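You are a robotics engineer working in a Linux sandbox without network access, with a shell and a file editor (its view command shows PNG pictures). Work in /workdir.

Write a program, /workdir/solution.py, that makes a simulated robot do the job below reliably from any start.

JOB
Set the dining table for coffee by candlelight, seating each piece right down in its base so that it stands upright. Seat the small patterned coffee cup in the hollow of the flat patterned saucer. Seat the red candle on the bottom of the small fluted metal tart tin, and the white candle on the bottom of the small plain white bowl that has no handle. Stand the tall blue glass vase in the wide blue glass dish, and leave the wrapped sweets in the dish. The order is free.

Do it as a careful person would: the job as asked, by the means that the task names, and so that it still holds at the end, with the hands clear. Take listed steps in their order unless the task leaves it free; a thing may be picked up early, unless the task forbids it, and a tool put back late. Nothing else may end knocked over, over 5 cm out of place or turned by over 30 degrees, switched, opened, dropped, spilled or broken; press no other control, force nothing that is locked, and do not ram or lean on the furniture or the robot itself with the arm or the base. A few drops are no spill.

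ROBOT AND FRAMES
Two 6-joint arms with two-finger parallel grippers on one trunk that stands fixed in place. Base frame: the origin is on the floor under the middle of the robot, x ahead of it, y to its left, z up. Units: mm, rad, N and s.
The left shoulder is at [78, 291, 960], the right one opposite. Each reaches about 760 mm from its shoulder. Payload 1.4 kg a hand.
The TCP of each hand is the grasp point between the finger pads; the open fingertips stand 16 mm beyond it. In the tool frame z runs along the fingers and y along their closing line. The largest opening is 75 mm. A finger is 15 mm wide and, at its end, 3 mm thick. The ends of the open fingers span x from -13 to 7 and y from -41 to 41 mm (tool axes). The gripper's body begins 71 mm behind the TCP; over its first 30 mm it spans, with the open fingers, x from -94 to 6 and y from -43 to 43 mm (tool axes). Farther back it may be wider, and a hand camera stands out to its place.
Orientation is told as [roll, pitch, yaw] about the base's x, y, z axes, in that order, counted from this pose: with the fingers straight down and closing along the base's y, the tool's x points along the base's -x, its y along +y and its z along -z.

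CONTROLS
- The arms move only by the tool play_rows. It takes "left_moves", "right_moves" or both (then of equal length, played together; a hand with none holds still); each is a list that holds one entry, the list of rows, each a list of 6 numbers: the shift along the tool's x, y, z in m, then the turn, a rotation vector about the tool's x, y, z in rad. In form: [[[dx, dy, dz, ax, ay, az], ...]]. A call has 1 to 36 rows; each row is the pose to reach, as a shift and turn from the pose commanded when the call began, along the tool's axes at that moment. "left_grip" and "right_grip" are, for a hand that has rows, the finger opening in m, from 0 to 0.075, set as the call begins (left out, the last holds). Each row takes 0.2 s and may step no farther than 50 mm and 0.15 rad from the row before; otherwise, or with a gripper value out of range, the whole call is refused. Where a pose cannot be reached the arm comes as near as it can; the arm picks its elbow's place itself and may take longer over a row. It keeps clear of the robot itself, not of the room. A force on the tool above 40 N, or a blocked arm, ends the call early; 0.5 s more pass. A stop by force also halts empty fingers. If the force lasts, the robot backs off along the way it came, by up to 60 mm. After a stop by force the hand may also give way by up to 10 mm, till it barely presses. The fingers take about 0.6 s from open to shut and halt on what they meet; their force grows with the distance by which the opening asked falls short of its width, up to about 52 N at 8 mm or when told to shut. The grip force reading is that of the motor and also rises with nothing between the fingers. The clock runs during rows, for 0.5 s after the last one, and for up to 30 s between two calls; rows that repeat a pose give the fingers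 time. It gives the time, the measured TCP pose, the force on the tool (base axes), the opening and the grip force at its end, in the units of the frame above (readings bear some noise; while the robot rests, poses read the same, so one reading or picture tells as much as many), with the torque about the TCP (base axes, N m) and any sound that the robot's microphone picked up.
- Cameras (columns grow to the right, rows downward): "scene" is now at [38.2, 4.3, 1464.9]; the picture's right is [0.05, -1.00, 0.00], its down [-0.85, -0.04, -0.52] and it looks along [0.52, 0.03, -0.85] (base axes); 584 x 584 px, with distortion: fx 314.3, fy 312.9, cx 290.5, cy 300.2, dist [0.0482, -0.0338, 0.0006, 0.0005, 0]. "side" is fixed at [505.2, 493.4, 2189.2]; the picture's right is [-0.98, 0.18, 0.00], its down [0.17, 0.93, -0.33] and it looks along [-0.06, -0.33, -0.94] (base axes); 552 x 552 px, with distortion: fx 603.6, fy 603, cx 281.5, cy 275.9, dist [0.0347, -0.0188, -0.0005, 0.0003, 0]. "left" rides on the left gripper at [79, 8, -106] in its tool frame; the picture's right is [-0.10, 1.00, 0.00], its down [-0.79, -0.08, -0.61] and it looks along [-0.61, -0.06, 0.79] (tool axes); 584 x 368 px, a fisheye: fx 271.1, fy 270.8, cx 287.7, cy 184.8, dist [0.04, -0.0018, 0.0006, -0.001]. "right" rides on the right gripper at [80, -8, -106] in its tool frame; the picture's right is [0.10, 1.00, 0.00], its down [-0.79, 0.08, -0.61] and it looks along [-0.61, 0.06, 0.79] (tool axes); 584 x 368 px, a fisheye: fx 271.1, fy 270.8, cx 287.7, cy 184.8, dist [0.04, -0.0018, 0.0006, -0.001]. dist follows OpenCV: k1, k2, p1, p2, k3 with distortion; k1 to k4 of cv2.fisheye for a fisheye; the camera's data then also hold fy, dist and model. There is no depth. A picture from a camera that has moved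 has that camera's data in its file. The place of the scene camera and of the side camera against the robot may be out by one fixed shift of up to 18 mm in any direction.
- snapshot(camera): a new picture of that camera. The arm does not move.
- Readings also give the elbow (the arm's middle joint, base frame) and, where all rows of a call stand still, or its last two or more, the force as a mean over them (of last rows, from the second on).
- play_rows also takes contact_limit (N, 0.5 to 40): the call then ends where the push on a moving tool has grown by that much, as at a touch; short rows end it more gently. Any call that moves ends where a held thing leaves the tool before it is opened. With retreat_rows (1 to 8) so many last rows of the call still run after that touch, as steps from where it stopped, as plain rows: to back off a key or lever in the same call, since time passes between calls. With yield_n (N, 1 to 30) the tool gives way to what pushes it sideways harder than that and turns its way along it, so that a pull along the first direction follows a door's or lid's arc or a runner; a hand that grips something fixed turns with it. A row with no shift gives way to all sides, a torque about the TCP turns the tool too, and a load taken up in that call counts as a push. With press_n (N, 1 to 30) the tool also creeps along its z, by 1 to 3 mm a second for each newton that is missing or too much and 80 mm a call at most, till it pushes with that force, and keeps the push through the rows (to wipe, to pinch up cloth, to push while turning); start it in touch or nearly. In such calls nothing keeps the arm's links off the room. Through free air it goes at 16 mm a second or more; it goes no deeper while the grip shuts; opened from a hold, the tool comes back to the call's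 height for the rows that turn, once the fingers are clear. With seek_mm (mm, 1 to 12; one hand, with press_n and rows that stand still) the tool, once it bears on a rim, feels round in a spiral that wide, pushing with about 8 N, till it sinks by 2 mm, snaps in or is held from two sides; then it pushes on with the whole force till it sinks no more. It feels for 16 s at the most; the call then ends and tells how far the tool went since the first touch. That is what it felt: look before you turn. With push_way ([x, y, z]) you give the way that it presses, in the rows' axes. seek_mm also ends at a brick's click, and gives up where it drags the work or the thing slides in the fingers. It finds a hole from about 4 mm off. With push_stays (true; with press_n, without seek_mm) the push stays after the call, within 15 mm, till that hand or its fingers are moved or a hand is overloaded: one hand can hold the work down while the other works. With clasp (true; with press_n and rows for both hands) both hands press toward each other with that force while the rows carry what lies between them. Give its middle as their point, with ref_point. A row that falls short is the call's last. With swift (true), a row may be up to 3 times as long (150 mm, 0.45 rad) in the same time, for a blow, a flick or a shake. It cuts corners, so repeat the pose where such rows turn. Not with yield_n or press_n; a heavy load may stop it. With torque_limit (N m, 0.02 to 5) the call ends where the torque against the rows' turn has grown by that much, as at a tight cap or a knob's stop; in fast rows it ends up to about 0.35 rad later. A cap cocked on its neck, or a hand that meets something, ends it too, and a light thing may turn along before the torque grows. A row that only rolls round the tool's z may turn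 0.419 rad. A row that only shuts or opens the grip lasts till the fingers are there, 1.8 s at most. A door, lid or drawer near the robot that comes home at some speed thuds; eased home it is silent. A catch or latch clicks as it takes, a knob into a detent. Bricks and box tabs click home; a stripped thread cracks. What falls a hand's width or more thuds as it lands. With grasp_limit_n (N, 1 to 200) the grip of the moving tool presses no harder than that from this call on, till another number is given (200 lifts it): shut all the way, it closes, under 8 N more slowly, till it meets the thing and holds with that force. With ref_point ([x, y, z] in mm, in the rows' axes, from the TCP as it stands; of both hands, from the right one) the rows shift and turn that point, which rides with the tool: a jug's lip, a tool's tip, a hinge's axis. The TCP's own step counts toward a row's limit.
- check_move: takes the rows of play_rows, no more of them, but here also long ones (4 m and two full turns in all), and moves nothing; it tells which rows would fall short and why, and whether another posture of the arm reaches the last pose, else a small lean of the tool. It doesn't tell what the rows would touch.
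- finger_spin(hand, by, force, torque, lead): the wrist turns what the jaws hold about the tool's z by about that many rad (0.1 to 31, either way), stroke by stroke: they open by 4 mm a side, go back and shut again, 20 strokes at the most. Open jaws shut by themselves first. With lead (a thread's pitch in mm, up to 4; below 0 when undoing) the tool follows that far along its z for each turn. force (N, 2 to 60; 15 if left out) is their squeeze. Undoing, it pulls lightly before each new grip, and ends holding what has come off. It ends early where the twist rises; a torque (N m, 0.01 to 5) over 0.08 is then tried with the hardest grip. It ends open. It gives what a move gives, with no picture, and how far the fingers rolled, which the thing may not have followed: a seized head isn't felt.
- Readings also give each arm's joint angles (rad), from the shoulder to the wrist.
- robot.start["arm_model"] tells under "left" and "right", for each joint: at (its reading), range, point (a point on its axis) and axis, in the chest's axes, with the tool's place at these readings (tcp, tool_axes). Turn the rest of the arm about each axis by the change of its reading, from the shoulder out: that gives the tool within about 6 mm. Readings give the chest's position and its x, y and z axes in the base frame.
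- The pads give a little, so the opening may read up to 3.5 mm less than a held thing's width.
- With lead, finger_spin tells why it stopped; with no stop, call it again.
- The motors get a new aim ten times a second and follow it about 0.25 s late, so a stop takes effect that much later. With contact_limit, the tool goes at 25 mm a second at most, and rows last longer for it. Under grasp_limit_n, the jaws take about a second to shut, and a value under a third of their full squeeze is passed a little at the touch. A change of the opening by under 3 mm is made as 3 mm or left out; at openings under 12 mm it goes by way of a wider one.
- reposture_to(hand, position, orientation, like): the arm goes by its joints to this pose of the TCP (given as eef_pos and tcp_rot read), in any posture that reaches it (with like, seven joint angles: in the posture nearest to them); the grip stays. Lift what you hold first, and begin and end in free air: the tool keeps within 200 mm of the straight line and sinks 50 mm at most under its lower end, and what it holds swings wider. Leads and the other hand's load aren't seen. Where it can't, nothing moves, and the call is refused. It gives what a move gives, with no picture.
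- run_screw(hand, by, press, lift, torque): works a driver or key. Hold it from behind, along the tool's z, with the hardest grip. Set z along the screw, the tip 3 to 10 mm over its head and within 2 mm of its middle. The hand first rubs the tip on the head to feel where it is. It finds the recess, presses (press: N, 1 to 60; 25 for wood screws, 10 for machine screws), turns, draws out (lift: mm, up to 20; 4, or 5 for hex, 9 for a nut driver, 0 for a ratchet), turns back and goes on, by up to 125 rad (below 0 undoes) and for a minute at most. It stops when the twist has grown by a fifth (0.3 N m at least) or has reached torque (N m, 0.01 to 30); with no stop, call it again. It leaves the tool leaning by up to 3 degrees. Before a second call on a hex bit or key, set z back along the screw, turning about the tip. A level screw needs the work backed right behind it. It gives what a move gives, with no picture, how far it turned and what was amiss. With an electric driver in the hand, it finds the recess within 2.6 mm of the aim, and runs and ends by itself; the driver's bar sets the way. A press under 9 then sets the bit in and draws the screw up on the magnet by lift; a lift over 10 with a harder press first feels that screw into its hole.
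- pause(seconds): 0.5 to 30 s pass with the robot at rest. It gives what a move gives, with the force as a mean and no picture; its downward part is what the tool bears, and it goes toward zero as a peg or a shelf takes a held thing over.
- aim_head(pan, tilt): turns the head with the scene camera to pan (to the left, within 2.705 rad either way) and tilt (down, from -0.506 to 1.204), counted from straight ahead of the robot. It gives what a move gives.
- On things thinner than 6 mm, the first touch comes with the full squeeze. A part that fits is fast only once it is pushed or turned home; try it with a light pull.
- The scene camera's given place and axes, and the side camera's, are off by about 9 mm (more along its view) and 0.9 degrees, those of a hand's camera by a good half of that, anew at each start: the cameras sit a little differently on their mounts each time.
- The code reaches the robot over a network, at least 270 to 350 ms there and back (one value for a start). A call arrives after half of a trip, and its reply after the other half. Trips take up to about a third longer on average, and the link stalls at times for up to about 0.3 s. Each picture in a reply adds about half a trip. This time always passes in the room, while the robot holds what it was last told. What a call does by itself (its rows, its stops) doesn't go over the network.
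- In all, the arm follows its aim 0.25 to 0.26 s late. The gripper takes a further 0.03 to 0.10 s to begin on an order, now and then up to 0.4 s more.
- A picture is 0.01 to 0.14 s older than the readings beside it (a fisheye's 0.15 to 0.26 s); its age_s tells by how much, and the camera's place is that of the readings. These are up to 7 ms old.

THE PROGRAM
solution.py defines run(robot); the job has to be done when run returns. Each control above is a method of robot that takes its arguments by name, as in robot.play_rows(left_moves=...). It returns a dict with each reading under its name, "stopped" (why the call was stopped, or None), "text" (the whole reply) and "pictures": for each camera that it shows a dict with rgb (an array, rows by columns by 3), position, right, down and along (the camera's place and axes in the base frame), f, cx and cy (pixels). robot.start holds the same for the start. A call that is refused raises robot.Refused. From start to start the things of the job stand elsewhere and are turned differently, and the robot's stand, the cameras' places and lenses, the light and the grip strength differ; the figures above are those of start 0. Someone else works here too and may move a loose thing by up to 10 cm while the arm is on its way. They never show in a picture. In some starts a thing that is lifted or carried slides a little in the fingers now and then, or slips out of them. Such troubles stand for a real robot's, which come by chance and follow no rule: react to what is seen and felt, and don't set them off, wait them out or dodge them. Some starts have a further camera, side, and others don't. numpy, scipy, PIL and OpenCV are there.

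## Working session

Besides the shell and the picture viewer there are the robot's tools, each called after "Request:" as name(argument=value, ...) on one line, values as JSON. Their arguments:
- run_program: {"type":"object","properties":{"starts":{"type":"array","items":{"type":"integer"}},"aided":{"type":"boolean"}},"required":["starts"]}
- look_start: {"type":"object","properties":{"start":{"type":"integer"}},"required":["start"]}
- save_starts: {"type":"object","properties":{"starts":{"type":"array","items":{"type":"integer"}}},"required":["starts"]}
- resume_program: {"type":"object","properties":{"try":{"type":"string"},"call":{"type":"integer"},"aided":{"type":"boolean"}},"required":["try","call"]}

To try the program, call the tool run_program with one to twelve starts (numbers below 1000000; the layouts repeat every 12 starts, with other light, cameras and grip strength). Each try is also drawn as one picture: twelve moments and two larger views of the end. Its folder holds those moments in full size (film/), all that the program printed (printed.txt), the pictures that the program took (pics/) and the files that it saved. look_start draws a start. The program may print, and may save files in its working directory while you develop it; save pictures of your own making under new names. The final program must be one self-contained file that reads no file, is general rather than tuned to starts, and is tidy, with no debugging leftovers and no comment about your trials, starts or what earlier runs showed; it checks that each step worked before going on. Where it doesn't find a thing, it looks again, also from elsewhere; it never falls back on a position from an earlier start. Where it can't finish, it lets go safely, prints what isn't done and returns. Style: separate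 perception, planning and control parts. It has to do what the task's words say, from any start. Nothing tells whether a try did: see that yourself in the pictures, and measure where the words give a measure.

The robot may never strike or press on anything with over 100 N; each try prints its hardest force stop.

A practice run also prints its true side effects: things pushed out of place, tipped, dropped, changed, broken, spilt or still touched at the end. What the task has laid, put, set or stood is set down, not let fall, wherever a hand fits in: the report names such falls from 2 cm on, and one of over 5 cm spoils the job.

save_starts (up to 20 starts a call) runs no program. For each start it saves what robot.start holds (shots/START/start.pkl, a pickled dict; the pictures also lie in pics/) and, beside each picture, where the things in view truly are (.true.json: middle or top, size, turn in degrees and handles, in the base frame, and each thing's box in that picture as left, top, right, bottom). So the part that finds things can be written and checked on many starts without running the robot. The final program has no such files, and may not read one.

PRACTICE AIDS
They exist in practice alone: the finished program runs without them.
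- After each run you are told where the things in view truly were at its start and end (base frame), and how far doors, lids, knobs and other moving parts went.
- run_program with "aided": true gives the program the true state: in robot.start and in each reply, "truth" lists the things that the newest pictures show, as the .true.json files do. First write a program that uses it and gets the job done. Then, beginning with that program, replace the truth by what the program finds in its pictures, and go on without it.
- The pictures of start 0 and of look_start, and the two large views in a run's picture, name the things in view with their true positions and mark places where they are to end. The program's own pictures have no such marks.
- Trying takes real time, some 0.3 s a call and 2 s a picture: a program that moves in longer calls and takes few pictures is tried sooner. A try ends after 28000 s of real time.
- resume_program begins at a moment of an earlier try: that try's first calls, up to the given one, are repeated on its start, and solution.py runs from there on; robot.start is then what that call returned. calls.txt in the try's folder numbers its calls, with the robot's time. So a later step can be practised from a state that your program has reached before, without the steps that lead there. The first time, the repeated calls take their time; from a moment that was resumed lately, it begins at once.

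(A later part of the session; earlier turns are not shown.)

View /workdir/view/a.png

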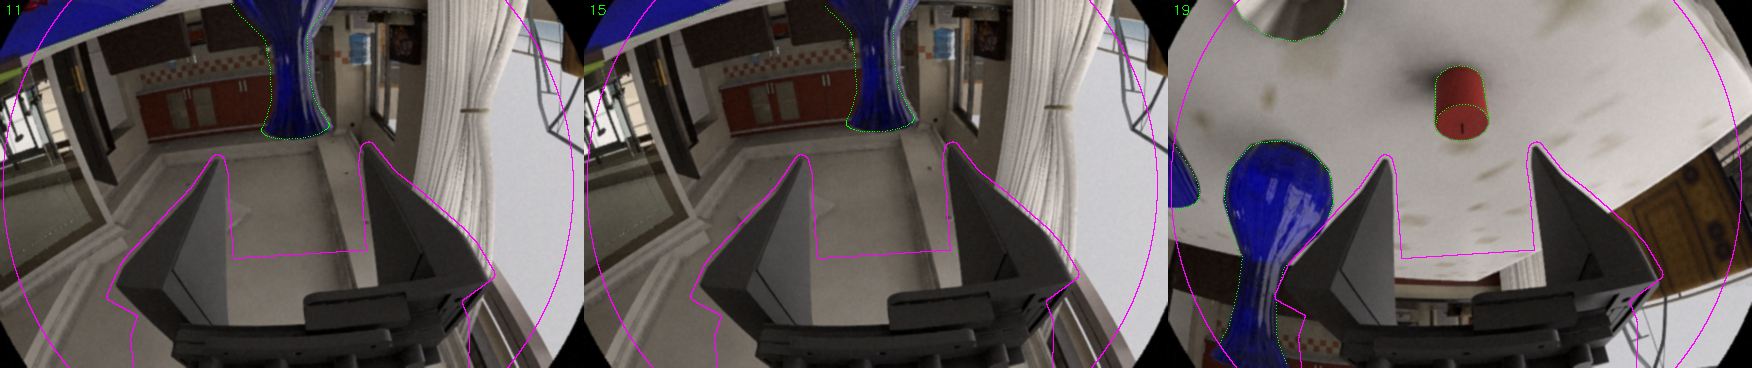

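```bash
cd /workdir; wc -l src/*.py; cat dev/build.sh; cat src/a_head.py
```

```text
  260 src/a_head.py
  474 src/b_vision.py
  189 src/c_survey.py
  255 src/d_lookout.py
  243 src/e_plan.py
  192 src/f_control.py
  242 src/g_job.py
   38 src/z_dev.py
 1893 total
#!/bin/bash
# build.sh [dev|final] [extra file]
cd /workdir
if [ "$1" = final ]; then cat src/[a-y]_*.py > solution.py; else cat src/[a-z]_*.py $2 > solution.py; fi
python3 -c "import ast;ast.parse(open('solution.py').read())" && wc -l solution.py
"""Set the table for coffee: cup on saucer, candles in tin and bowl, vase in dish.

Perception   fits the outlines of the known things to the pictures, and from all these
             sightings works out both where the things are and how far the arms and the
             cameras lie from where they are read.
Planning     picks a hand, a slant of the tool and routes that are in reach and clear.
Control      plays joint paths as rows and makes up for the friction of the joints.
Job          carries each piece to its base, checks every step, and tries again if need be.

Lengths are in mm and angles in rad, in the base frame unless said otherwise.
"""
from copy import deepcopy
from dataclasses import dataclass, field
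from functools import cached_property, lru_cache
from itertools import product

import cv2
import numpy as np
from scipy import ndimage
from scipy.optimize import linear_sum_assignment
from scipy.spatial.transform import Rotation

TABLE = 816.0
UP = np.array([0.0, 0.0, 1.0])
FINGERS_DOWN = np.diag([-1.0, 1.0, -1.0])
SIDES = {"left": 1, "right": -1}
WIDE_OPEN = 75.0
STRETCHED = 0.3                 # the elbow's angle just short of straight
FINGER_EDGE = np.array([        # outline of a finger in tool axes, y counted from its pad
    [-46.5, 1.9, -31.8], [-17.6, 0.1, 1.0], [-4.7, 0, 15.6], [5.9, 0, 15.5], [6.7, 2.5, 15.2],
    [6.5, 7.4, -11.7], [6.8, 12.6, -24.8], [6.9, 22.3, -48.6], [10.3, 20.8, -56.1]])


class Trouble(Exception):
    """A step did not work out; the job takes stock and tries again."""


# ======================================================================================
# Geometry
# ======================================================================================

def turn(vector):
    return Rotation.from_rotvec(vector).as_matrix()


def turn_of(matrix):
    return Rotation.from_matrix(matrix).as_rotvec()


def unit(v):
    return v / (np.linalg.norm(v, axis=-1, keepdims=True) + 1e-12)


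def skew(v):
    return np.array([[0, -v[2], v[1]], [v[2], 0, -v[0]], [-v[1], v[0], 0]])


def orthonormal(matrix):
    u, _, v = np.linalg.svd(np.array(matrix, float))
    return u @ v


def angle_between(a, b):
    return float(np.arctan2(np.linalg.norm(np.cross(a, b)), np.dot(a, b)))


def turn_onto(a, b):
    """The least rotation that takes the direction a to b."""
    return turn(unit(np.cross(a, b)) * angle_between(a, b))


def heading(angle):
    return np.stack([np.cos(angle), np.sin(angle), np.zeros_like(angle)], -1)


def azimuth(v):
    return float(np.arctan2(v[1], v[0]))


def gap(a, b):
    """Distance between two places as seen from above."""
    return float(np.hypot(a[0] - b[0], a[1] - b[1]))


def tool_frame(yaw, slant):
    """Tool axes with a level closing line; the fingers slant from straight down toward yaw."""
    return turn([0, 0, yaw]) @ turn([0, -slant, 0]) @ FINGERS_DOWN


def damped_step(rates, error):
    return np.linalg.solve(rates @ np.swapaxes(rates, -1, -2) + 5 * np.eye(6), rates @ error[..., None])[..., 0]


class Chain:
    """Kinematics of one arm; the methods take any number of postures at once."""

    def __init__(self, model, chest, chest_axes):
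        self.joints = [i for i, axis in enumerate(model["axis"]) if np.any(axis)]
        axes = orthonormal(chest_axes)
        self.rest = np.array(model["at"])[self.joints]
        self.limits = np.array(model["range"])[self.joints]
        self.limits[2, 0] = STRETCHED
        self.points = np.array(model["point"])[self.joints] @ axes + chest
        self.axes = unit(np.array(model["axis"])[self.joints] @ axes)
        self.tcp = np.array(model["tcp"]) @ axes + chest
        self.frame = orthonormal((np.array(model["tool_axes"]) @ axes).T)
        self.pivot = self.points[0]
        self._cross = [skew(axis) for axis in self.axes]

    def forward(self, q):
        """TCP, tool axes, and a point and the direction of each joint's axis."""
        q = np.asarray(q, float)
        frame = np.broadcast_to(np.eye(3), q.shape[:-1] + (3, 3))
        shift = np.zeros(q.shape[:-1] + (3,))
        points, axes = [], []
        for i, cross in enumerate(self._cross):
            point = frame @ self.points[i] + shift
            points.append(point)
            axes.append(frame @ self.axes[i])
            angle = (q[..., i] - self.rest[i])[..., None, None]
            frame = frame @ (np.eye(3) + np.sin(angle) * cross + (1 - np.cos(angle)) * cross @ cross)
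            shift = point - frame @ self.points[i]
        return frame @ self.tcp + shift, frame @ self.frame, np.stack(points, -2), np.stack(axes, -2)

    def inverse(self, tcp, frame, seed=None):
        """Joint angles for tool poses, elbow up, and whether each pose was met."""
        tcp, frame = np.asarray(tcp, float), np.asarray(frame, float)
        if seed is None:
            way = tcp - self.pivot
            q = np.broadcast_to([0, 0.7, 1.3, 0.6, np.pi / 2, 0], tcp.shape[:-1] + (6,)).copy()
            q[..., 0] = np.arctan2(way[..., 1], way[..., 0]) * self.axes[0, 2]
        else:
            q = np.broadcast_to(seed, tcp.shape[:-1] + (6,)).copy()
        lever = 200.0
        for _ in range(30):
            at, now, points, axes = self.forward(q)
            twist = turn_of((frame @ np.swapaxes(now, -1, -2)).reshape(-1, 3, 3)).reshape(at.shape)
            error = np.concatenate([tcp - at, lever * twist], -1)
            miss = np.linalg.norm(error, axis=-1)
            if np.all(miss < 0.02):
                break
            rates = np.concatenate([np.cross(axes, at[..., None, :] - points), lever * axes], -1)
            step = damped_step(rates, error)
            at_stop = ((q <= self.limits[:, 0]) & (step < 0)) | ((q >= self.limits[:, 1]) & (step > 0))
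            step = damped_step(rates * ~at_stop[..., None], error)
            step *= np.minimum(1, 0.4 / (np.abs(step).max(-1, keepdims=True) + 1e-9))
            q = np.clip(q + step, self.limits[:, 0], self.limits[:, 1])
        return q, miss < 0.3


# ======================================================================================
# The things of the job
# ======================================================================================

@dataclass(frozen=True)
class Shape:
    """A round thing, given as (height, radius) pairs from its foot."""
    profile: tuple              # the outside
    lip: tuple                  # the edge that shows where the rim is seen against the thing itself
    line: tuple = None          # a thin dark ring painted on top
    seat: float = None          # of a base: the height of its inner bottom

    @property
    def height(self):
        return self.profile[-1][0]

    @property
    def middle(self):
        return self.height / 2

    @property
    def radius(self):
        return max(r for _, r in self.profile)


CANDLE = Shape(((0, 19.6), (44.2, 19.8)), lip=(44.8, 18.9))
SHAPES = {
    "red candle": CANDLE,
    "white candle": CANDLE,
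    "cup": Shape(((0, 17.8), (6, 21.8), (14, 25.6), (30, 27.1), (54.3, 27.6)), lip=(54.6, 26.6)),
    "vase": Shape(((0, 34.4), (18, 54.4), (45, 62.6), (70, 59.9), (100, 43.3), (128, 22), (160, 20.2),
                   (195, 23.3), (215, 31.2), (229, 39.3)), lip=(229, 39.5)),
    "tin": Shape(((0, 24), (26, 39)), lip=(26.5, 39.2), seat=4),
    "bowl": Shape(((0, 19.1), (9.2, 30.1), (19.6, 37.5), (35.7, 43.3)), lip=(35.6, 43.2), seat=9),
    "saucer": Shape(((0, 27.5), (13.8, 51.7)), lip=(14, 51.8), line=(14.4, 48.7), seat=6),
    "dish": Shape(((0, 79), (56.5, 177.4)), lip=(57.6, 176.5), seat=6),
}
BASE_OF = {"vase": "dish", "red candle": "tin", "white candle": "bowl", "cup": "saucer"}
CUP_HANDLE = ((43, 29), (41, 38), (39, 47), (31, 45), (23, 43), (21, 35), (19, 28))     # (height, radius)


@dataclass
class Pose:
    """Where a thing's foot is and which way its axis points."""
    foot: np.ndarray
    axis: np.ndarray = field(default_factory=UP.copy)

    @property
    def frame(self):
        return turn_onto(UP, self.axis)

    @property
    def lean(self):
        return angle_between(self.axis, UP)

    def at(self, height):
        return self.foot + height * self.axis

    def carried(self, origin, frame):
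        return Pose(origin + frame @ self.foot, frame @ self.axis)

    def within(self, origin, frame):
        return Pose((self.foot - origin) @ frame, self.axis @ frame)

    def moved(self, step, height):
        """The pose after a shift of the point at that height (step[:3]) and a turn about it (step[3:])."""
        axis = turn(step[3:6]) @ self.axis
        return Pose(self.at(height) + step[:3] - height * axis, axis)

    def step_from(self, other, height):
        return np.r_[self.at(height) - other.at(height), np.cross(other.axis, self.axis)]


def seat_in(base, pose):
    return Pose(pose.at(SHAPES[base].seat))


def turned_twice(frame):
    """The 6 x 6 matrix that takes a shift and a turn from this frame's axes to the outer ones."""
    return np.kron(np.eye(2), frame)


@lru_cache
def hand_spheres(side, opening):
    """Centres and radii of balls that fill the hand, in tool axes."""
    balls = []
    corners = np.vstack([FINGER_EDGE[:-1], [[6, 0, -56], [6, 0, 15]]]) + [0, opening / 2 + 1, 0]
    for start, end in zip(corners, corners[1:]):
        for point in np.linspace(start, end, 1 + int(np.linalg.norm(end - start) / 8), endpoint=False):
            balls += [[point[0], sign * point[1], point[2], 1.5] for sign in (1, -1)]
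    reach = max(opening / 2 + 13, 31)
    for x in (-4, -31, -58, -84):
        balls += [[x, y, -70, 17] for y in np.linspace(-reach, reach, 4)]
        balls += [[x, y, -95, 19] for y in (-27, 0, 27)]
    balls += [[x, 0, -133 + 0.1 * x, 14] for x in (5, 22, 39, 56)]
    for across, down, along in product((-6, 6), repeat=3):
        balls.append([88 - 0.79 * down - 0.61 * along, 8 * SIDES[side] + across, -116 - 0.61 * down + 0.79 * along, 11])
    balls = np.array(balls, float)
    return balls[:, :3], balls[:, 3]


def arm_spheres(side, opening, tcp, frame, joints):
    """Centres and radii of balls that fill the hand and the links, for any number of postures."""
    centres, radii = hand_spheres(side, round(opening))
    centres, radii = [centres @ np.swapaxes(frame, -1, -2) + tcp[..., None, :]], [radii]
    for first, count, radius in ((1, 7, 55), (2, 7, 52), (3, 2, 48), (4, 3, 44)):
        share = np.linspace(0, 1, count)[:, None]
        centres.append(joints[..., first, None, :] * (1 - share) + joints[..., first + 1, None, :] * share)
        radii.append(np.full(count, radius))
    return np.concatenate(centres, -2), np.concatenate(radii)
```

```bash
cd /workdir; cat src/b_vision.py
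```

```text
# ======================================================================================
# Perception: outlines in one picture
# ======================================================================================

DIRECTIONS = 12                 # edge directions told apart in a search


class Picture:
    """An image with its lens, the best known pose of its camera, and what hides parts of it."""

    def __init__(self, data):
        self._data = data
        self.image = cv2.GaussianBlur(data["rgb"].astype(np.float32), (0, 0), 0.7)
        self.size = np.array(self.image.shape[1::-1])
        self.eye = np.array(data["position"], float)
        self.frame = orthonormal(np.array([data["right"], data["down"], data["along"]]).T)
        self.focal = np.array([data["f"], data.get("fy", data["f"])])
        self.centre = np.array([data["cx"], data["cy"]])
        self.dist = np.array(data.get("dist", np.zeros(5)), float)
        self.fisheye = data.get("model") == "fisheye"
        self.blocked = np.zeros(self.image.shape[:2], np.uint8)
        if self.fisheye:
            rows, columns = np.indices(self.blocked.shape)
            self.blocked[np.hypot(columns - self.centre[0], rows - self.centre[1]) > 1.05 * self.focal[0]] = 1

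    def project(self, points):
        x, y, z = np.moveaxis((points - self.eye) @ self.frame, -1, 0)
        k = self.dist
        if self.fisheye:
            r = np.hypot(x, y) + 1e-9
            t = np.arctan2(r, z)
            t2 = np.minimum(t * t, 4)
            scale = t * (1 + t2 * (k[0] + t2 * (k[1] + t2 * (k[2] + t2 * k[3])))) / r
            return np.stack([x * scale, y * scale], -1) * self.focal + self.centre
        z = np.maximum(z, 1.0)
        x, y = x / z, y / z
        r2 = np.minimum(x * x + y * y, 2.2)
        scale = 1 + r2 * (k[0] + r2 * (k[1] + r2 * k[4]))
        return np.stack([x * scale + 2 * k[2] * x * y + k[3] * (r2 + 2 * x * x),
                         y * scale + 2 * k[3] * x * y + k[2] * (r2 + 2 * y * y)], -1) * self.focal + self.centre

    def project_with_rates(self, points):
        pixels = self.project(points + np.vstack([np.zeros(3), 0.01 * np.eye(3)])[:, None])
        return pixels[0], np.moveaxis(pixels[1:] - pixels[0], 0, -1) / 0.01

    def ray(self, pixel):
        lens = np.array([[self.focal[0], 0, self.centre[0]], [0, self.focal[1], self.centre[1]], [0, 0, 1]])
        undistort = cv2.fisheye.undistortPoints if self.fisheye else cv2.undistortPoints
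        x, y = undistort(np.array(pixel, float).reshape(1, 1, 2), lens, self.dist)[0, 0]
        return self.frame @ unit(np.array([x, y, 1]))

    def mm_per_pixel(self, point):
        return np.linalg.norm(point - self.eye) / self.focal[0]

    def sample(self, pixels):
        grid = np.atleast_2d(pixels[..., 0]).astype(np.float32), np.atleast_2d(pixels[..., 1]).astype(np.float32)
        colours = cv2.remap(self.image, *grid, cv2.INTER_LINEAR, borderMode=cv2.BORDER_REPLICATE)
        return colours.reshape(pixels.shape[:-1] + (3,))

    def shows(self, pixels):
        inside = np.all((pixels > 4) & (pixels < self.size - 5), -1)
        index = np.clip(np.round(pixels), 0, self.size - 1).astype(int)
        return inside & (self.blocked[index[..., 1], index[..., 0]] == 0)

    def block(self, points, margin):
        """Leave out the part of the image that the hull of these points covers."""
        pixels = np.round(np.clip(self.project(np.asarray(points, float)), -3000, 3000)).astype(np.int32)
        hull = cv2.convexHull(pixels)
        cv2.fillConvexPoly(self.blocked, hull, 1)
        cv2.polylines(self.blocked, [hull], True, 1, 2 * margin + 1)

    def block_spheres(self, centres, radii):
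        ahead = (centres - self.eye) @ self.frame[:, 2] > 0.55 * np.linalg.norm(centres - self.eye, axis=1)
        for centre, radius, pixel in zip(centres[ahead], radii[ahead], self.project(centres[ahead])):
            way = unit(centre - self.eye)
            size = (radius + 8) / self.mm_per_pixel(centre) / (1 if self.fisheye else way @ self.frame[:, 2]) ** 1.5
            cv2.circle(self.blocked, tuple(int(v) for v in np.round(pixel)), int(size) + 2, 1, -1)

    def clearest_for(self, name):
        """The view to fit a thing in. From near by the vase is full of reflections, so only its blue counts."""
        if name != "vase" or not self.fisheye:
            return self
        view = self._blue_only
        view.eye, view.frame, view.blocked = self.eye, self.frame, self.blocked
        return view

    @cached_property
    def _blue_only(self):
        red, green, blue = np.moveaxis(self.image, -1, 0)
        tint = np.clip(9 * (blue - np.maximum(red, green)) / (blue + 25) - 0.5, 0, 1)
        return Picture({**self._data, "rgb": np.dstack([200 * ndimage.grey_closing(tint, 11)] * 3)})

    @cached_property
    def cloth(self):
        """Colour of the tablecloth."""
        x, y = np.meshgrid(np.arange(400, 1100, 15.0), np.arange(-650, 650, 15.0))
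        pixels = self.project(np.stack([x, y, np.full_like(x, TABLE)], -1).reshape(-1, 3))
        colours = self.sample(pixels)[self.shows(pixels)]
        colours = colours[(colours.min(1) > 0.7 * colours.max(1)) & (colours.min(1) > 70) & (colours.max(1) < 250)]
        return np.median(colours, 0) if len(colours) > 20 else np.full(3, 180.0)

    @cached_property
    def _gradients(self):
        gx, gy = cv2.Sobel(self.image, -1, 1, 0) / 8, cv2.Sobel(self.image, -1, 0, 1) / 8
        return (gx * gx).sum(2), (gx * gy).sum(2), (gy * gy).sum(2)

    @cached_property
    def grain(self):
        """Size of the gradients that the image noise makes."""
        xx, _, yy = self._gradients
        return float(np.sqrt(np.percentile((xx + yy)[(self.blocked == 0) & (self.image.max(2) < 245)], 30)))

    @cached_property
    def edges(self):
        """For each direction, how surely each pixel lies on a crisp edge with that normal (0 to 1)."""
        xx, xy, yy = self._gradients
        maps = []
        for angle in np.arange(DIRECTIONS) * np.pi / DIRECTIONS:
            c, s = np.cos(angle), np.sin(angle)
            power = np.maximum(xx * c * c + 2 * xy * c * s + yy * s * s, 0).astype(np.float32)
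            slope = np.sqrt(power)
            before, after = (cv2.warpAffine(slope, np.array([[1, 0, d * c], [0, 1, d * s]]), slope.shape[::-1])
                             for d in (-2.3, 2.3))
            crisp = np.maximum(slope - 1.5 * np.minimum(before, after), 0)
            strength = crisp ** 2 / (crisp ** 2 + (1.8 + self.grain) ** 2)
            maps.append(cv2.GaussianBlur(strength * (power / (xx + yy + 1e-6)) ** 4, (0, 0), 0.9))
        return np.array(maps) * (self.blocked == 0)


def hidden_by(shape, points, eye, margin):
    """Which points the shape hides from the eye, all in the shape's own frame."""
    z, r = np.array(shape.profile).T
    ways = eye - points
    lengths = np.linalg.norm(ways, axis=1, keepdims=True)
    ways = ways / lengths
    span = np.hypot(r.max(), z[-1] / 2) + abs(margin)
    nearest = ((UP * z[-1] / 2 - points) * ways).sum(1, keepdims=True)
    probes = points[:, None] + ways[:, None] * np.clip(nearest + np.linspace(-span, span, 40), 0, lengths)[..., None]

    def inside(p):
        return ((p[..., 2] > -margin) & (p[..., 2] < z[-1] + margin)
                & (np.hypot(p[..., 0], p[..., 1]) < np.interp(p[..., 2], z, r) + margin))

    hidden = inside(probes).any(1)
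    if shape.seat is not None and margin > 0:
        exits = points + ways * ((z[-1] - points[:, 2]) / np.maximum(ways[:, 2], 1e-3))[:, None]
        hidden &= ~(inside(points) & (np.hypot(exits[:, 0], exits[:, 1]) < r[-1] - 2 * margin))
    return hidden


def contour(shape, eye, step):
    """Points, tangents and a painted-line flag along the edges that show from the eye (own frame)."""
    z, r = np.array(shape.profile).T
    facing = azimuth(eye)
    slopes = np.diff(r) / np.diff(z)
    grazing = np.arccos(np.clip((r[:-1] + slopes * (eye[2] - z[:-1])) / max(np.hypot(*eye[:2]), 1e-6), -1, 1))
    bounds = np.r_[np.pi * (eye[2] < 0), grazing, np.pi * (eye[2] > z[-1])]

    def arc(height, radius, start, end, painted=0):
        count = int(round(abs(end - start) * radius / step))
        off = start + (end - start) * (np.arange(count) + 0.5) / max(count, 1)
        angles = facing + np.r_[off, -off]
        return np.c_[radius * heading(angles) + height * UP, heading(angles + np.pi / 2), np.full(2 * count, painted)]

    def flank(i, angle):
        start, end = r[i] * heading(angle) + z[i] * UP, r[i + 1] * heading(angle) + z[i + 1] * UP
        count = max(1, int(round(np.linalg.norm(end - start) / step)))
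        share = (np.arange(count)[:, None] + 0.5) / count
        return np.c_[start + share * (end - start), np.tile(unit(end - start), (count, 1)), np.zeros(count)]

    convex = np.r_[True, np.diff(slopes) < 0, True]
    parts = [arc(z[i], r[i], bounds[i], bounds[i + 1]) for i in np.flatnonzero(convex)]
    parts += [flank(i, facing + sign * a) for i, a in enumerate(grazing) if 0 < a < np.pi for sign in (1, -1)]
    rows = np.vstack(parts)
    rows = rows[~hidden_by(shape, rows[:, :3], eye, -0.6)]
    if eye[2] > z[-1]:
        rows = np.vstack([rows, arc(*shape.lip, 0, grazing[-1])])
        if shape.line:
            rows = np.vstack([rows, arc(*shape.line, 0, np.pi, 1)])
    return rows[:, :3], rows[:, 3:6], rows[:, 6] > 0


def unhidden(picture, points, others):
    seen = np.ones(len(points), bool)
    for name, pose in others.items():
        frame = pose.frame
        seen &= ~hidden_by(SHAPES[name], (points - pose.foot) @ frame, (picture.eye - pose.foot) @ frame, 2.0)
    return seen


class Outline:
    """The edge points of a thing at a pose that are in view, and how they move with it."""

    def __init__(self, picture, name, pose, others):
        shape, frame = SHAPES[name], pose.frame
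        step = max(2.5 * picture.mm_per_pixel(pose.at(shape.middle)), shape.radius / 25)
        local, tangents, painted = contour(shape, (picture.eye - pose.foot) @ frame, step)
        points = local @ frame.T + pose.foot
        pixels, rates = picture.project_with_rates(points)
        seen = picture.shows(pixels)
        seen[seen] = unhidden(picture, points[seen], others)
        along = unit(np.einsum("nij,nj->ni", rates, tangents @ frame.T))
        self.whole = pixels
        self.share = seen.mean() if len(seen) else 0.0
        self.points, self.pixels, self.painted = points[seen], pixels[seen], painted[seen]
        self.normals = np.c_[-along[:, 1], along[:, 0]][seen]
        self.rates = np.einsum("ni,nij->nj", self.normals, rates[seen])
        self.radial = (unit(local * [1, 1, 0]) @ frame.T)[seen]

    def __len__(self):
        return len(self.points)

    def match_map(self, picture, reach):
        """The mean edge evidence along the outline for each shift of up to reach pixels."""
        bins = np.round(np.arctan2(self.normals[:, 1], self.normals[:, 0]) / np.pi * DIRECTIONS).astype(int)
        total = np.zeros((2 * reach + 1, 2 * reach + 1), np.float32)
        for k, (x, y) in zip(bins % DIRECTIONS, np.round(self.pixels).astype(int)):
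            left, top = max(x - reach, 0), max(y - reach, 0)
            patch = picture.edges[k, top:y + reach + 1, left:x + reach + 1]
            left, top = left - x + reach, top - y + reach
            total[top:top + patch.shape[0], left:left + patch.shape[1]] += patch
        return total / max(len(self), 1)


def cross_sections(picture, pixels, normals, offsets):
    """Colours across edge points, at the given offsets along their normals."""
    along = np.c_[normals[:, 1], -normals[:, 0]]
    line = pixels[:, None] + normals[:, None] * offsets[:, None]
    return sum(picture.sample(line + k * along[:, None]) for k in (-1, 0, 1)) / 3


def best_peaks(response, offsets, reach):
    """For each row the offset and the height of its strongest peak, near ones preferred."""
    peak = np.zeros(response.shape, bool)
    peak[:, 1:-1] = (response[:, 1:-1] >= response[:, 2:]) & (response[:, 1:-1] >= response[:, :-2])
    merit = peak * np.sqrt(response) * np.exp(-0.5 * (offsets / (0.8 * reach)) ** 2)
    rows, i = np.arange(len(response)), np.clip(merit.argmax(1), 1, len(offsets) - 2)
    before, top, after = response[rows, i - 1], response[rows, i], response[rows, i + 1]
    between = np.clip(0.5 * (before - after) / np.minimum(before - 2 * top + after, -1e-6), -0.5, 0.5)
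    return offsets[i] + between * (offsets[1] - offsets[0]), top * peak[rows, i]


def nearest_edges(picture, outline, reach):
    """How far along its normal each outline point finds an edge, and how much that edge counts."""
    offsets = np.arange(-reach - 2, reach + 2.01, 0.5)
    colours = cross_sections(picture, outline.pixels, outline.normals, offsets)
    step = np.linalg.norm(colours[:, 5:-3] - colours[:, 3:-5], axis=2)
    red = colours[..., 0]
    trough = np.maximum((red[:, 8:] + red[:, :-8]) / 2 - red[:, 4:-4], 0)
    shift, strength = best_peaks(np.where(outline.painted[:, None], trough, step), offsets[4:-4], reach)
    return shift, np.minimum(strength / (10 + 3 * picture.grain), 1) ** 2


@dataclass
class Fit:
    """A thing fitted to a picture: normal equations are for a shift of its middle and a turn about it."""
    pose: Pose
    score: float
    share: float
    normal: np.ndarray
    pull: np.ndarray


def score_of(fit):
    return fit.score if fit else 0.0


def fit_outline(picture, name, guess, others, spread, start=None, reaches=(5, 4, 3, 2.5, 2.5)):
    """Fit a thing's pose near a guess whose 6 x 6 covariance is spread; None if too little shows."""
    middle = SHAPES[name].middle
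    pose, swell = start or guess, 0.0
    prior = np.zeros((7, 7))
    prior[:6, :6] = np.linalg.inv(spread)
    swell_prior = 1 / (0.3 + 0.2 * picture.mm_per_pixel(guess.foot)) ** 2
    for reach in reaches:
        outline = Outline(picture, name, pose, others)
        if len(outline) < 12:
            return None
        widening = (outline.rates * outline.radial).sum(1)
        shift, weight = nearest_edges(picture, outline, reach)
        miss = shift - swell * widening
        agreement = weight / (1 + (miss / (reach / 2.5)) ** 2)
        trust = agreement * min(1.0, 40 / len(outline))
        rates = np.c_[outline.rates, np.cross(outline.points - pose.at(middle), outline.rates), widening]
        normal, pull = rates.T @ (rates * trust[:, None]), rates.T @ (trust * shift)
        normal[6, 6] += swell_prior
        step = np.linalg.solve(normal + prior, pull - prior @ np.r_[pose.step_from(guess, middle), 0])
        pose, swell = pose.moved(step, middle), step[6]
    coupling = normal[:6, 6] / normal[6, 6]
    normal, pull = normal[:6, :6] - np.outer(coupling, normal[6, :6]), pull[:6] - coupling * pull[6]
    outline = Outline(picture, name, pose, others)
    score = float(outline.match_map(picture, 1).max())
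    return Fit(pose, score, outline.share, normal, pull - normal @ step[:6])


def spread_of(across, height, lean):
    return np.diag(np.square([across, across, height, lean, lean, lean]))


def shifted_pose(picture, name, pose, shift):
    """The pose at the same height whose middle shows shifted by so many pixels; None above the horizon."""
    middle = pose.at(SHAPES[name].middle)
    way = picture.ray(picture.project(middle) + shift)
    distance = np.linalg.norm(middle - picture.eye)
    level = (middle[2] - picture.eye[2]) / way[2] if abs(way[2]) > 1e-6 else distance
    return Pose(pose.foot + picture.eye + way * np.clip(level, 0.9 * distance, 1.1 * distance) - middle, pose.axis)


def peak_shifts(scores, count):
    """The best few local maxima of a square map, as (score, shift from its middle)."""
    rows, columns = np.nonzero(scores == ndimage.maximum_filter(scores, 5))
    order = np.argsort(-scores[rows, columns])[:count]
    return [(scores[rows[i], columns[i]], np.array([columns[i], rows[i]]) - len(scores) // 2) for i in order]


def track(picture, name, guess, others, spread, reach):
    """Fit a thing that should show within reach pixels of where the guess puts it."""
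    outline = Outline(picture, name, guess, others)
    if len(outline) < 12 or (outline.share < 0.25 and len(outline) < 40):
        return None
    scores = outline.match_map(picture, reach)
    off = np.arange(-reach, reach + 1) / reach
    leads = peak_shifts(scores * (1 - 0.1 * (off[:, None] ** 2 + off ** 2)), 1 + reach // 20)
    return max((fit_outline(picture, name, guess, others, spread, shifted_pose(picture, name, guess, shift))
                for _, shift in leads), key=score_of)


def colour_shares(picture, name, pose, others):
    """The shares of each kind of colour within a thing's outline, and in a band around it."""
    hull = cv2.convexHull(np.round(Outline(picture, name, pose, {}).whole).astype(np.int32))
    inside = np.zeros(picture.blocked.shape, np.uint8)
    cv2.fillConvexPoly(inside, hull, 1)
    band = int(np.clip(8 / picture.mm_per_pixel(pose.foot), 3, 10))
    around = cv2.dilate(inside, np.ones((2 * band + 3,) * 2, np.uint8)) - cv2.dilate(inside, np.ones((3, 3), np.uint8))
    inside = cv2.erode(inside, np.ones((3, 3), np.uint8))
    free = (picture.blocked == 0).astype(np.uint8)
    for other, where in others.items():
        if SHAPES[other].seat is None and gap(where.foot, picture.eye) < gap(pose.foot, picture.eye) + 15:
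            cover = np.round(Outline(picture, other, where, {}).whole).astype(np.int32)
            cv2.fillConvexPoly(free, cv2.convexHull(cover), 0)
    within, beside = (picture.image[(region & free) > 0] / picture.cloth for region in (inside, around))
    if len(within) < 10 or len(beside) < 10:
        return None
    light = np.clip(np.percentile(beside.min(1), 70), 0.6, 1.5)

    def shares(colours):
        red, green, blue = (colours / light).T + 0.02
        top, low = np.max([red, green, blue], 0), np.min([red, green, blue], 0)
        kinds = {"blue": (blue > 1.25 * red) & (blue > 1.25 * green),
                 "red": (red > 1.6 * green) & (red > 1.5 * blue) & (red > 0.35),
                 "cream": (blue < 0.93 * red) & (blue > 0.7 * red) & (green > 0.88 * red) & (red > 0.75),
                 "dark": (top < 0.68) & (low > 0.7 * top),
                 "pale": (top >= 0.68) & (low > 0.8 * top),
                 "painted": ((blue > 1.05 * red) | (red > 1.09 * green) | (green > 1.06 * red)) & (top > 0.55)}
        return {kind: float(mask.mean()) for kind, mask in kinds.items()}

    return shares(within), shares(beside)


LOOKS = {
    "vase": lambda own, near: own["blue"] > 0.55 and near["blue"] < 0.8,
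    "dish": lambda own, near: own["blue"] > 0.45 and near["blue"] < 0.3,
    "red candle": lambda own, near: own["red"] > 0.55 and near["red"] < 0.3,
    "white candle": lambda own, near: own["cream"] > 0.5 and own["painted"] < 0.1,
    "cup": lambda own, near: own["blue"] < 0.1 and own["red"] < 0.1 and 0.03 < own["painted"] < 0.45,
    "tin": lambda own, near: own["dark"] > 0.4 and own["painted"] < 0.04 and near["dark"] < 0.55,
    "saucer": lambda own, near: own["pale"] > 0.75 and 0.02 < own["painted"] < 0.4,
    "bowl": lambda own, near: own["pale"] > 0.5 and own["painted"] < 0.25 and own["cream"] < 0.6,
}


def looks_like(picture, name, pose, others):
    shares = colour_shares(picture, name, pose, others)
    return shares is not None and LOOKS[name](*shares)


def overlaps(name, pose, others):
    """Whether a thing at this pose would stand in another, its own piece or base aside."""
    for other, where in others.items():
        if BASE_OF.get(name) != other and BASE_OF.get(other) != name and where.foot[2] < TABLE + 15:
            if gap(pose.foot, where.foot) < 0.75 * (SHAPES[name].radius + SHAPES[other].radius):
                return True
    return False


def search(picture, name, template, others, middle, extent, spread):
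    """Fits of a thing that lies like the template within extent of middle; the best come first."""
    height = SHAPES[name].middle
    tile = 0.16 * np.linalg.norm(np.r_[middle[:2], TABLE] - picture.eye)
    leads = []
    for dx in np.arange(-np.ceil(extent[0] / tile), np.ceil(extent[0] / tile) + 1) * tile:
        for dy in np.arange(-np.ceil(extent[1] / tile), np.ceil(extent[1] / tile) + 1) * tile:
            pose = Pose(np.array([middle[0] + dx, middle[1] + dy, template.foot[2]]), template.axis)
            if gap(pose.foot, picture.eye) < 40 + SHAPES[name].radius and picture.eye[2] < TABLE + 300:
                continue
            outline = Outline(picture, name, pose, {})
            if outline.share < 0.3 or len(outline) < 12:
                continue
            reach = int(np.clip(0.6 * tile / picture.mm_per_pixel(pose.at(height)), 8, 45))
            for score, shift in peak_shifts(outline.match_map(picture, reach) * outline.share ** 0.5, 3):
                leads.append((score, shifted_pose(picture, name, pose, shift)))
    tried, fits = [], []
    for _, pose in sorted(leads, key=lambda lead: -lead[0])[:150]:
        if any(gap(pose.foot, foot) < 10 for foot in tried) or overlaps(name, pose, others):
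            continue
        tried.append(pose.foot)
        if len(tried) < 60 and looks_like(picture, name, pose, others):
            fit = fit_outline(picture, name, pose, others, spread)
            if fit and fit.share > 0.45 and looks_like(picture, name, fit.pose, others):
                fits.append(fit)
            if len(fits) == 4:
                break
    return sorted(fits, key=lambda fit: -fit.score)


def handle_evidence(picture, pose, angles):
    """For each direction, how much the picture speaks for the cup's golden handle lying that way."""
    heights, radii = np.array(CUP_HANDLE).T
    local = heading(angles)[:, None] * radii[:, None] + UP * heights[:, None]
    points = (local @ pose.frame.T + pose.foot).reshape(-1, 3)
    pixels = picture.project(points)
    seen = picture.shows(pixels) & unhidden(picture, points, {"cup": pose})
    red, green, blue = (picture.sample(pixels) / picture.cloth).T + 0.02
    golden = np.clip(((red + green) / 2 - blue) / red / 0.3, 0, 1) * (green > 0.6 * red) * (green < 1.05 * red)
    return (seen * (golden - 0.3)).reshape(len(angles), -1).mean(1)


def finger_points(opening):
    """Points along both fingers' outlines, their tangents, and which finger each is on (tool axes)."""
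    points, tangents, signs = [], [], []
    for sign in (1, -1):
        corners = (FINGER_EDGE + [0, opening / 2, 0]) * [1, sign, 1]
        for start, end in zip(corners, corners[1:]):
            count = max(3, int(np.linalg.norm(end - start) / 3))
            points += [start + (end - start) * (i + 0.5) / count for i in range(count)]
            tangents += [end - start] * count
            signs += [sign] * count
    return np.array(points), np.array(tangents), np.array(signs)


def fit_fingers(picture, opening):
    """Correct the pose of a hand camera, given in tool axes, by the dark fingers; tells how well they fit."""
    points, tangents, signs = finger_points(opening)
    eye, frame = picture.eye.copy(), picture.frame.copy()
    prior = np.diag(1 / np.square([6, 6, 6, 0.005, 0.005, 0.005]))
    for reach in (22, 18, 14, 10, 7, 5, 4, 3, 2.5, 2.5):
        pixels, rates = picture.project_with_rates(points)
        along = unit(np.einsum("nij,nj->ni", rates, tangents))
        inward = np.c_[-along[:, 1], along[:, 0]] * signs[:, None]
        offsets = np.arange(-reach - 2, reach + 2.01, 0.5)
        grey = cross_sections(picture, pixels, inward, offsets).max(2)
        darkening = np.maximum(grey[:, 3:-5] - grey[:, 5:-3], 0) * np.clip((135 - grey[:, 8:]) / 30, 0, 1)
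        shift, strength = best_peaks(darkening, offsets[4:-4], reach)
        weight = np.minimum(strength / 25, 1) ** 2 / (1 + (shift / (reach / 3)) ** 2)
        across = np.einsum("ni,nij->nj", inward, rates)
        rows = -np.c_[across, np.cross(points - picture.eye, across)]
        off = np.r_[picture.eye - eye, turn_of(picture.frame @ frame.T)]
        step = np.linalg.solve(rows.T @ (rows * weight[:, None]) + prior, rows.T @ (weight * shift) - prior @ off)
        picture.eye, picture.frame = picture.eye + step[:3], turn(step[3:]) @ picture.frame
    near_tip = points[:, 2] > -15
    return min(weight[near_tip & (signs == sign)].mean() for sign in (1, -1))


def block_gripper(picture, tcp, frame, opening):
    """Mark what the hand itself covers in the picture of its own camera."""
    for sign in (1, -1):
        finger = (np.vstack([FINGER_EDGE, [[-80, 3, -60], [6, 25, -66], [6, 0, -60]]]) + [0, opening / 2, 0])
        finger = finger * [1, sign, 1]
        picture.block(finger[1:6] @ frame.T + tcp, 3)
        picture.block(finger[[0, 1, 5, 6, 7, 8, 9, 10, 11]] @ frame.T + tcp, 4)
    body = [[x, y, z] for x, z in ((9, -55), (9, -80), (-20, -135), (-90, -55)) for y in np.linspace(-45, 45, 5)]
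    picture.block(np.array(body) @ frame.T + tcp, 4)
```

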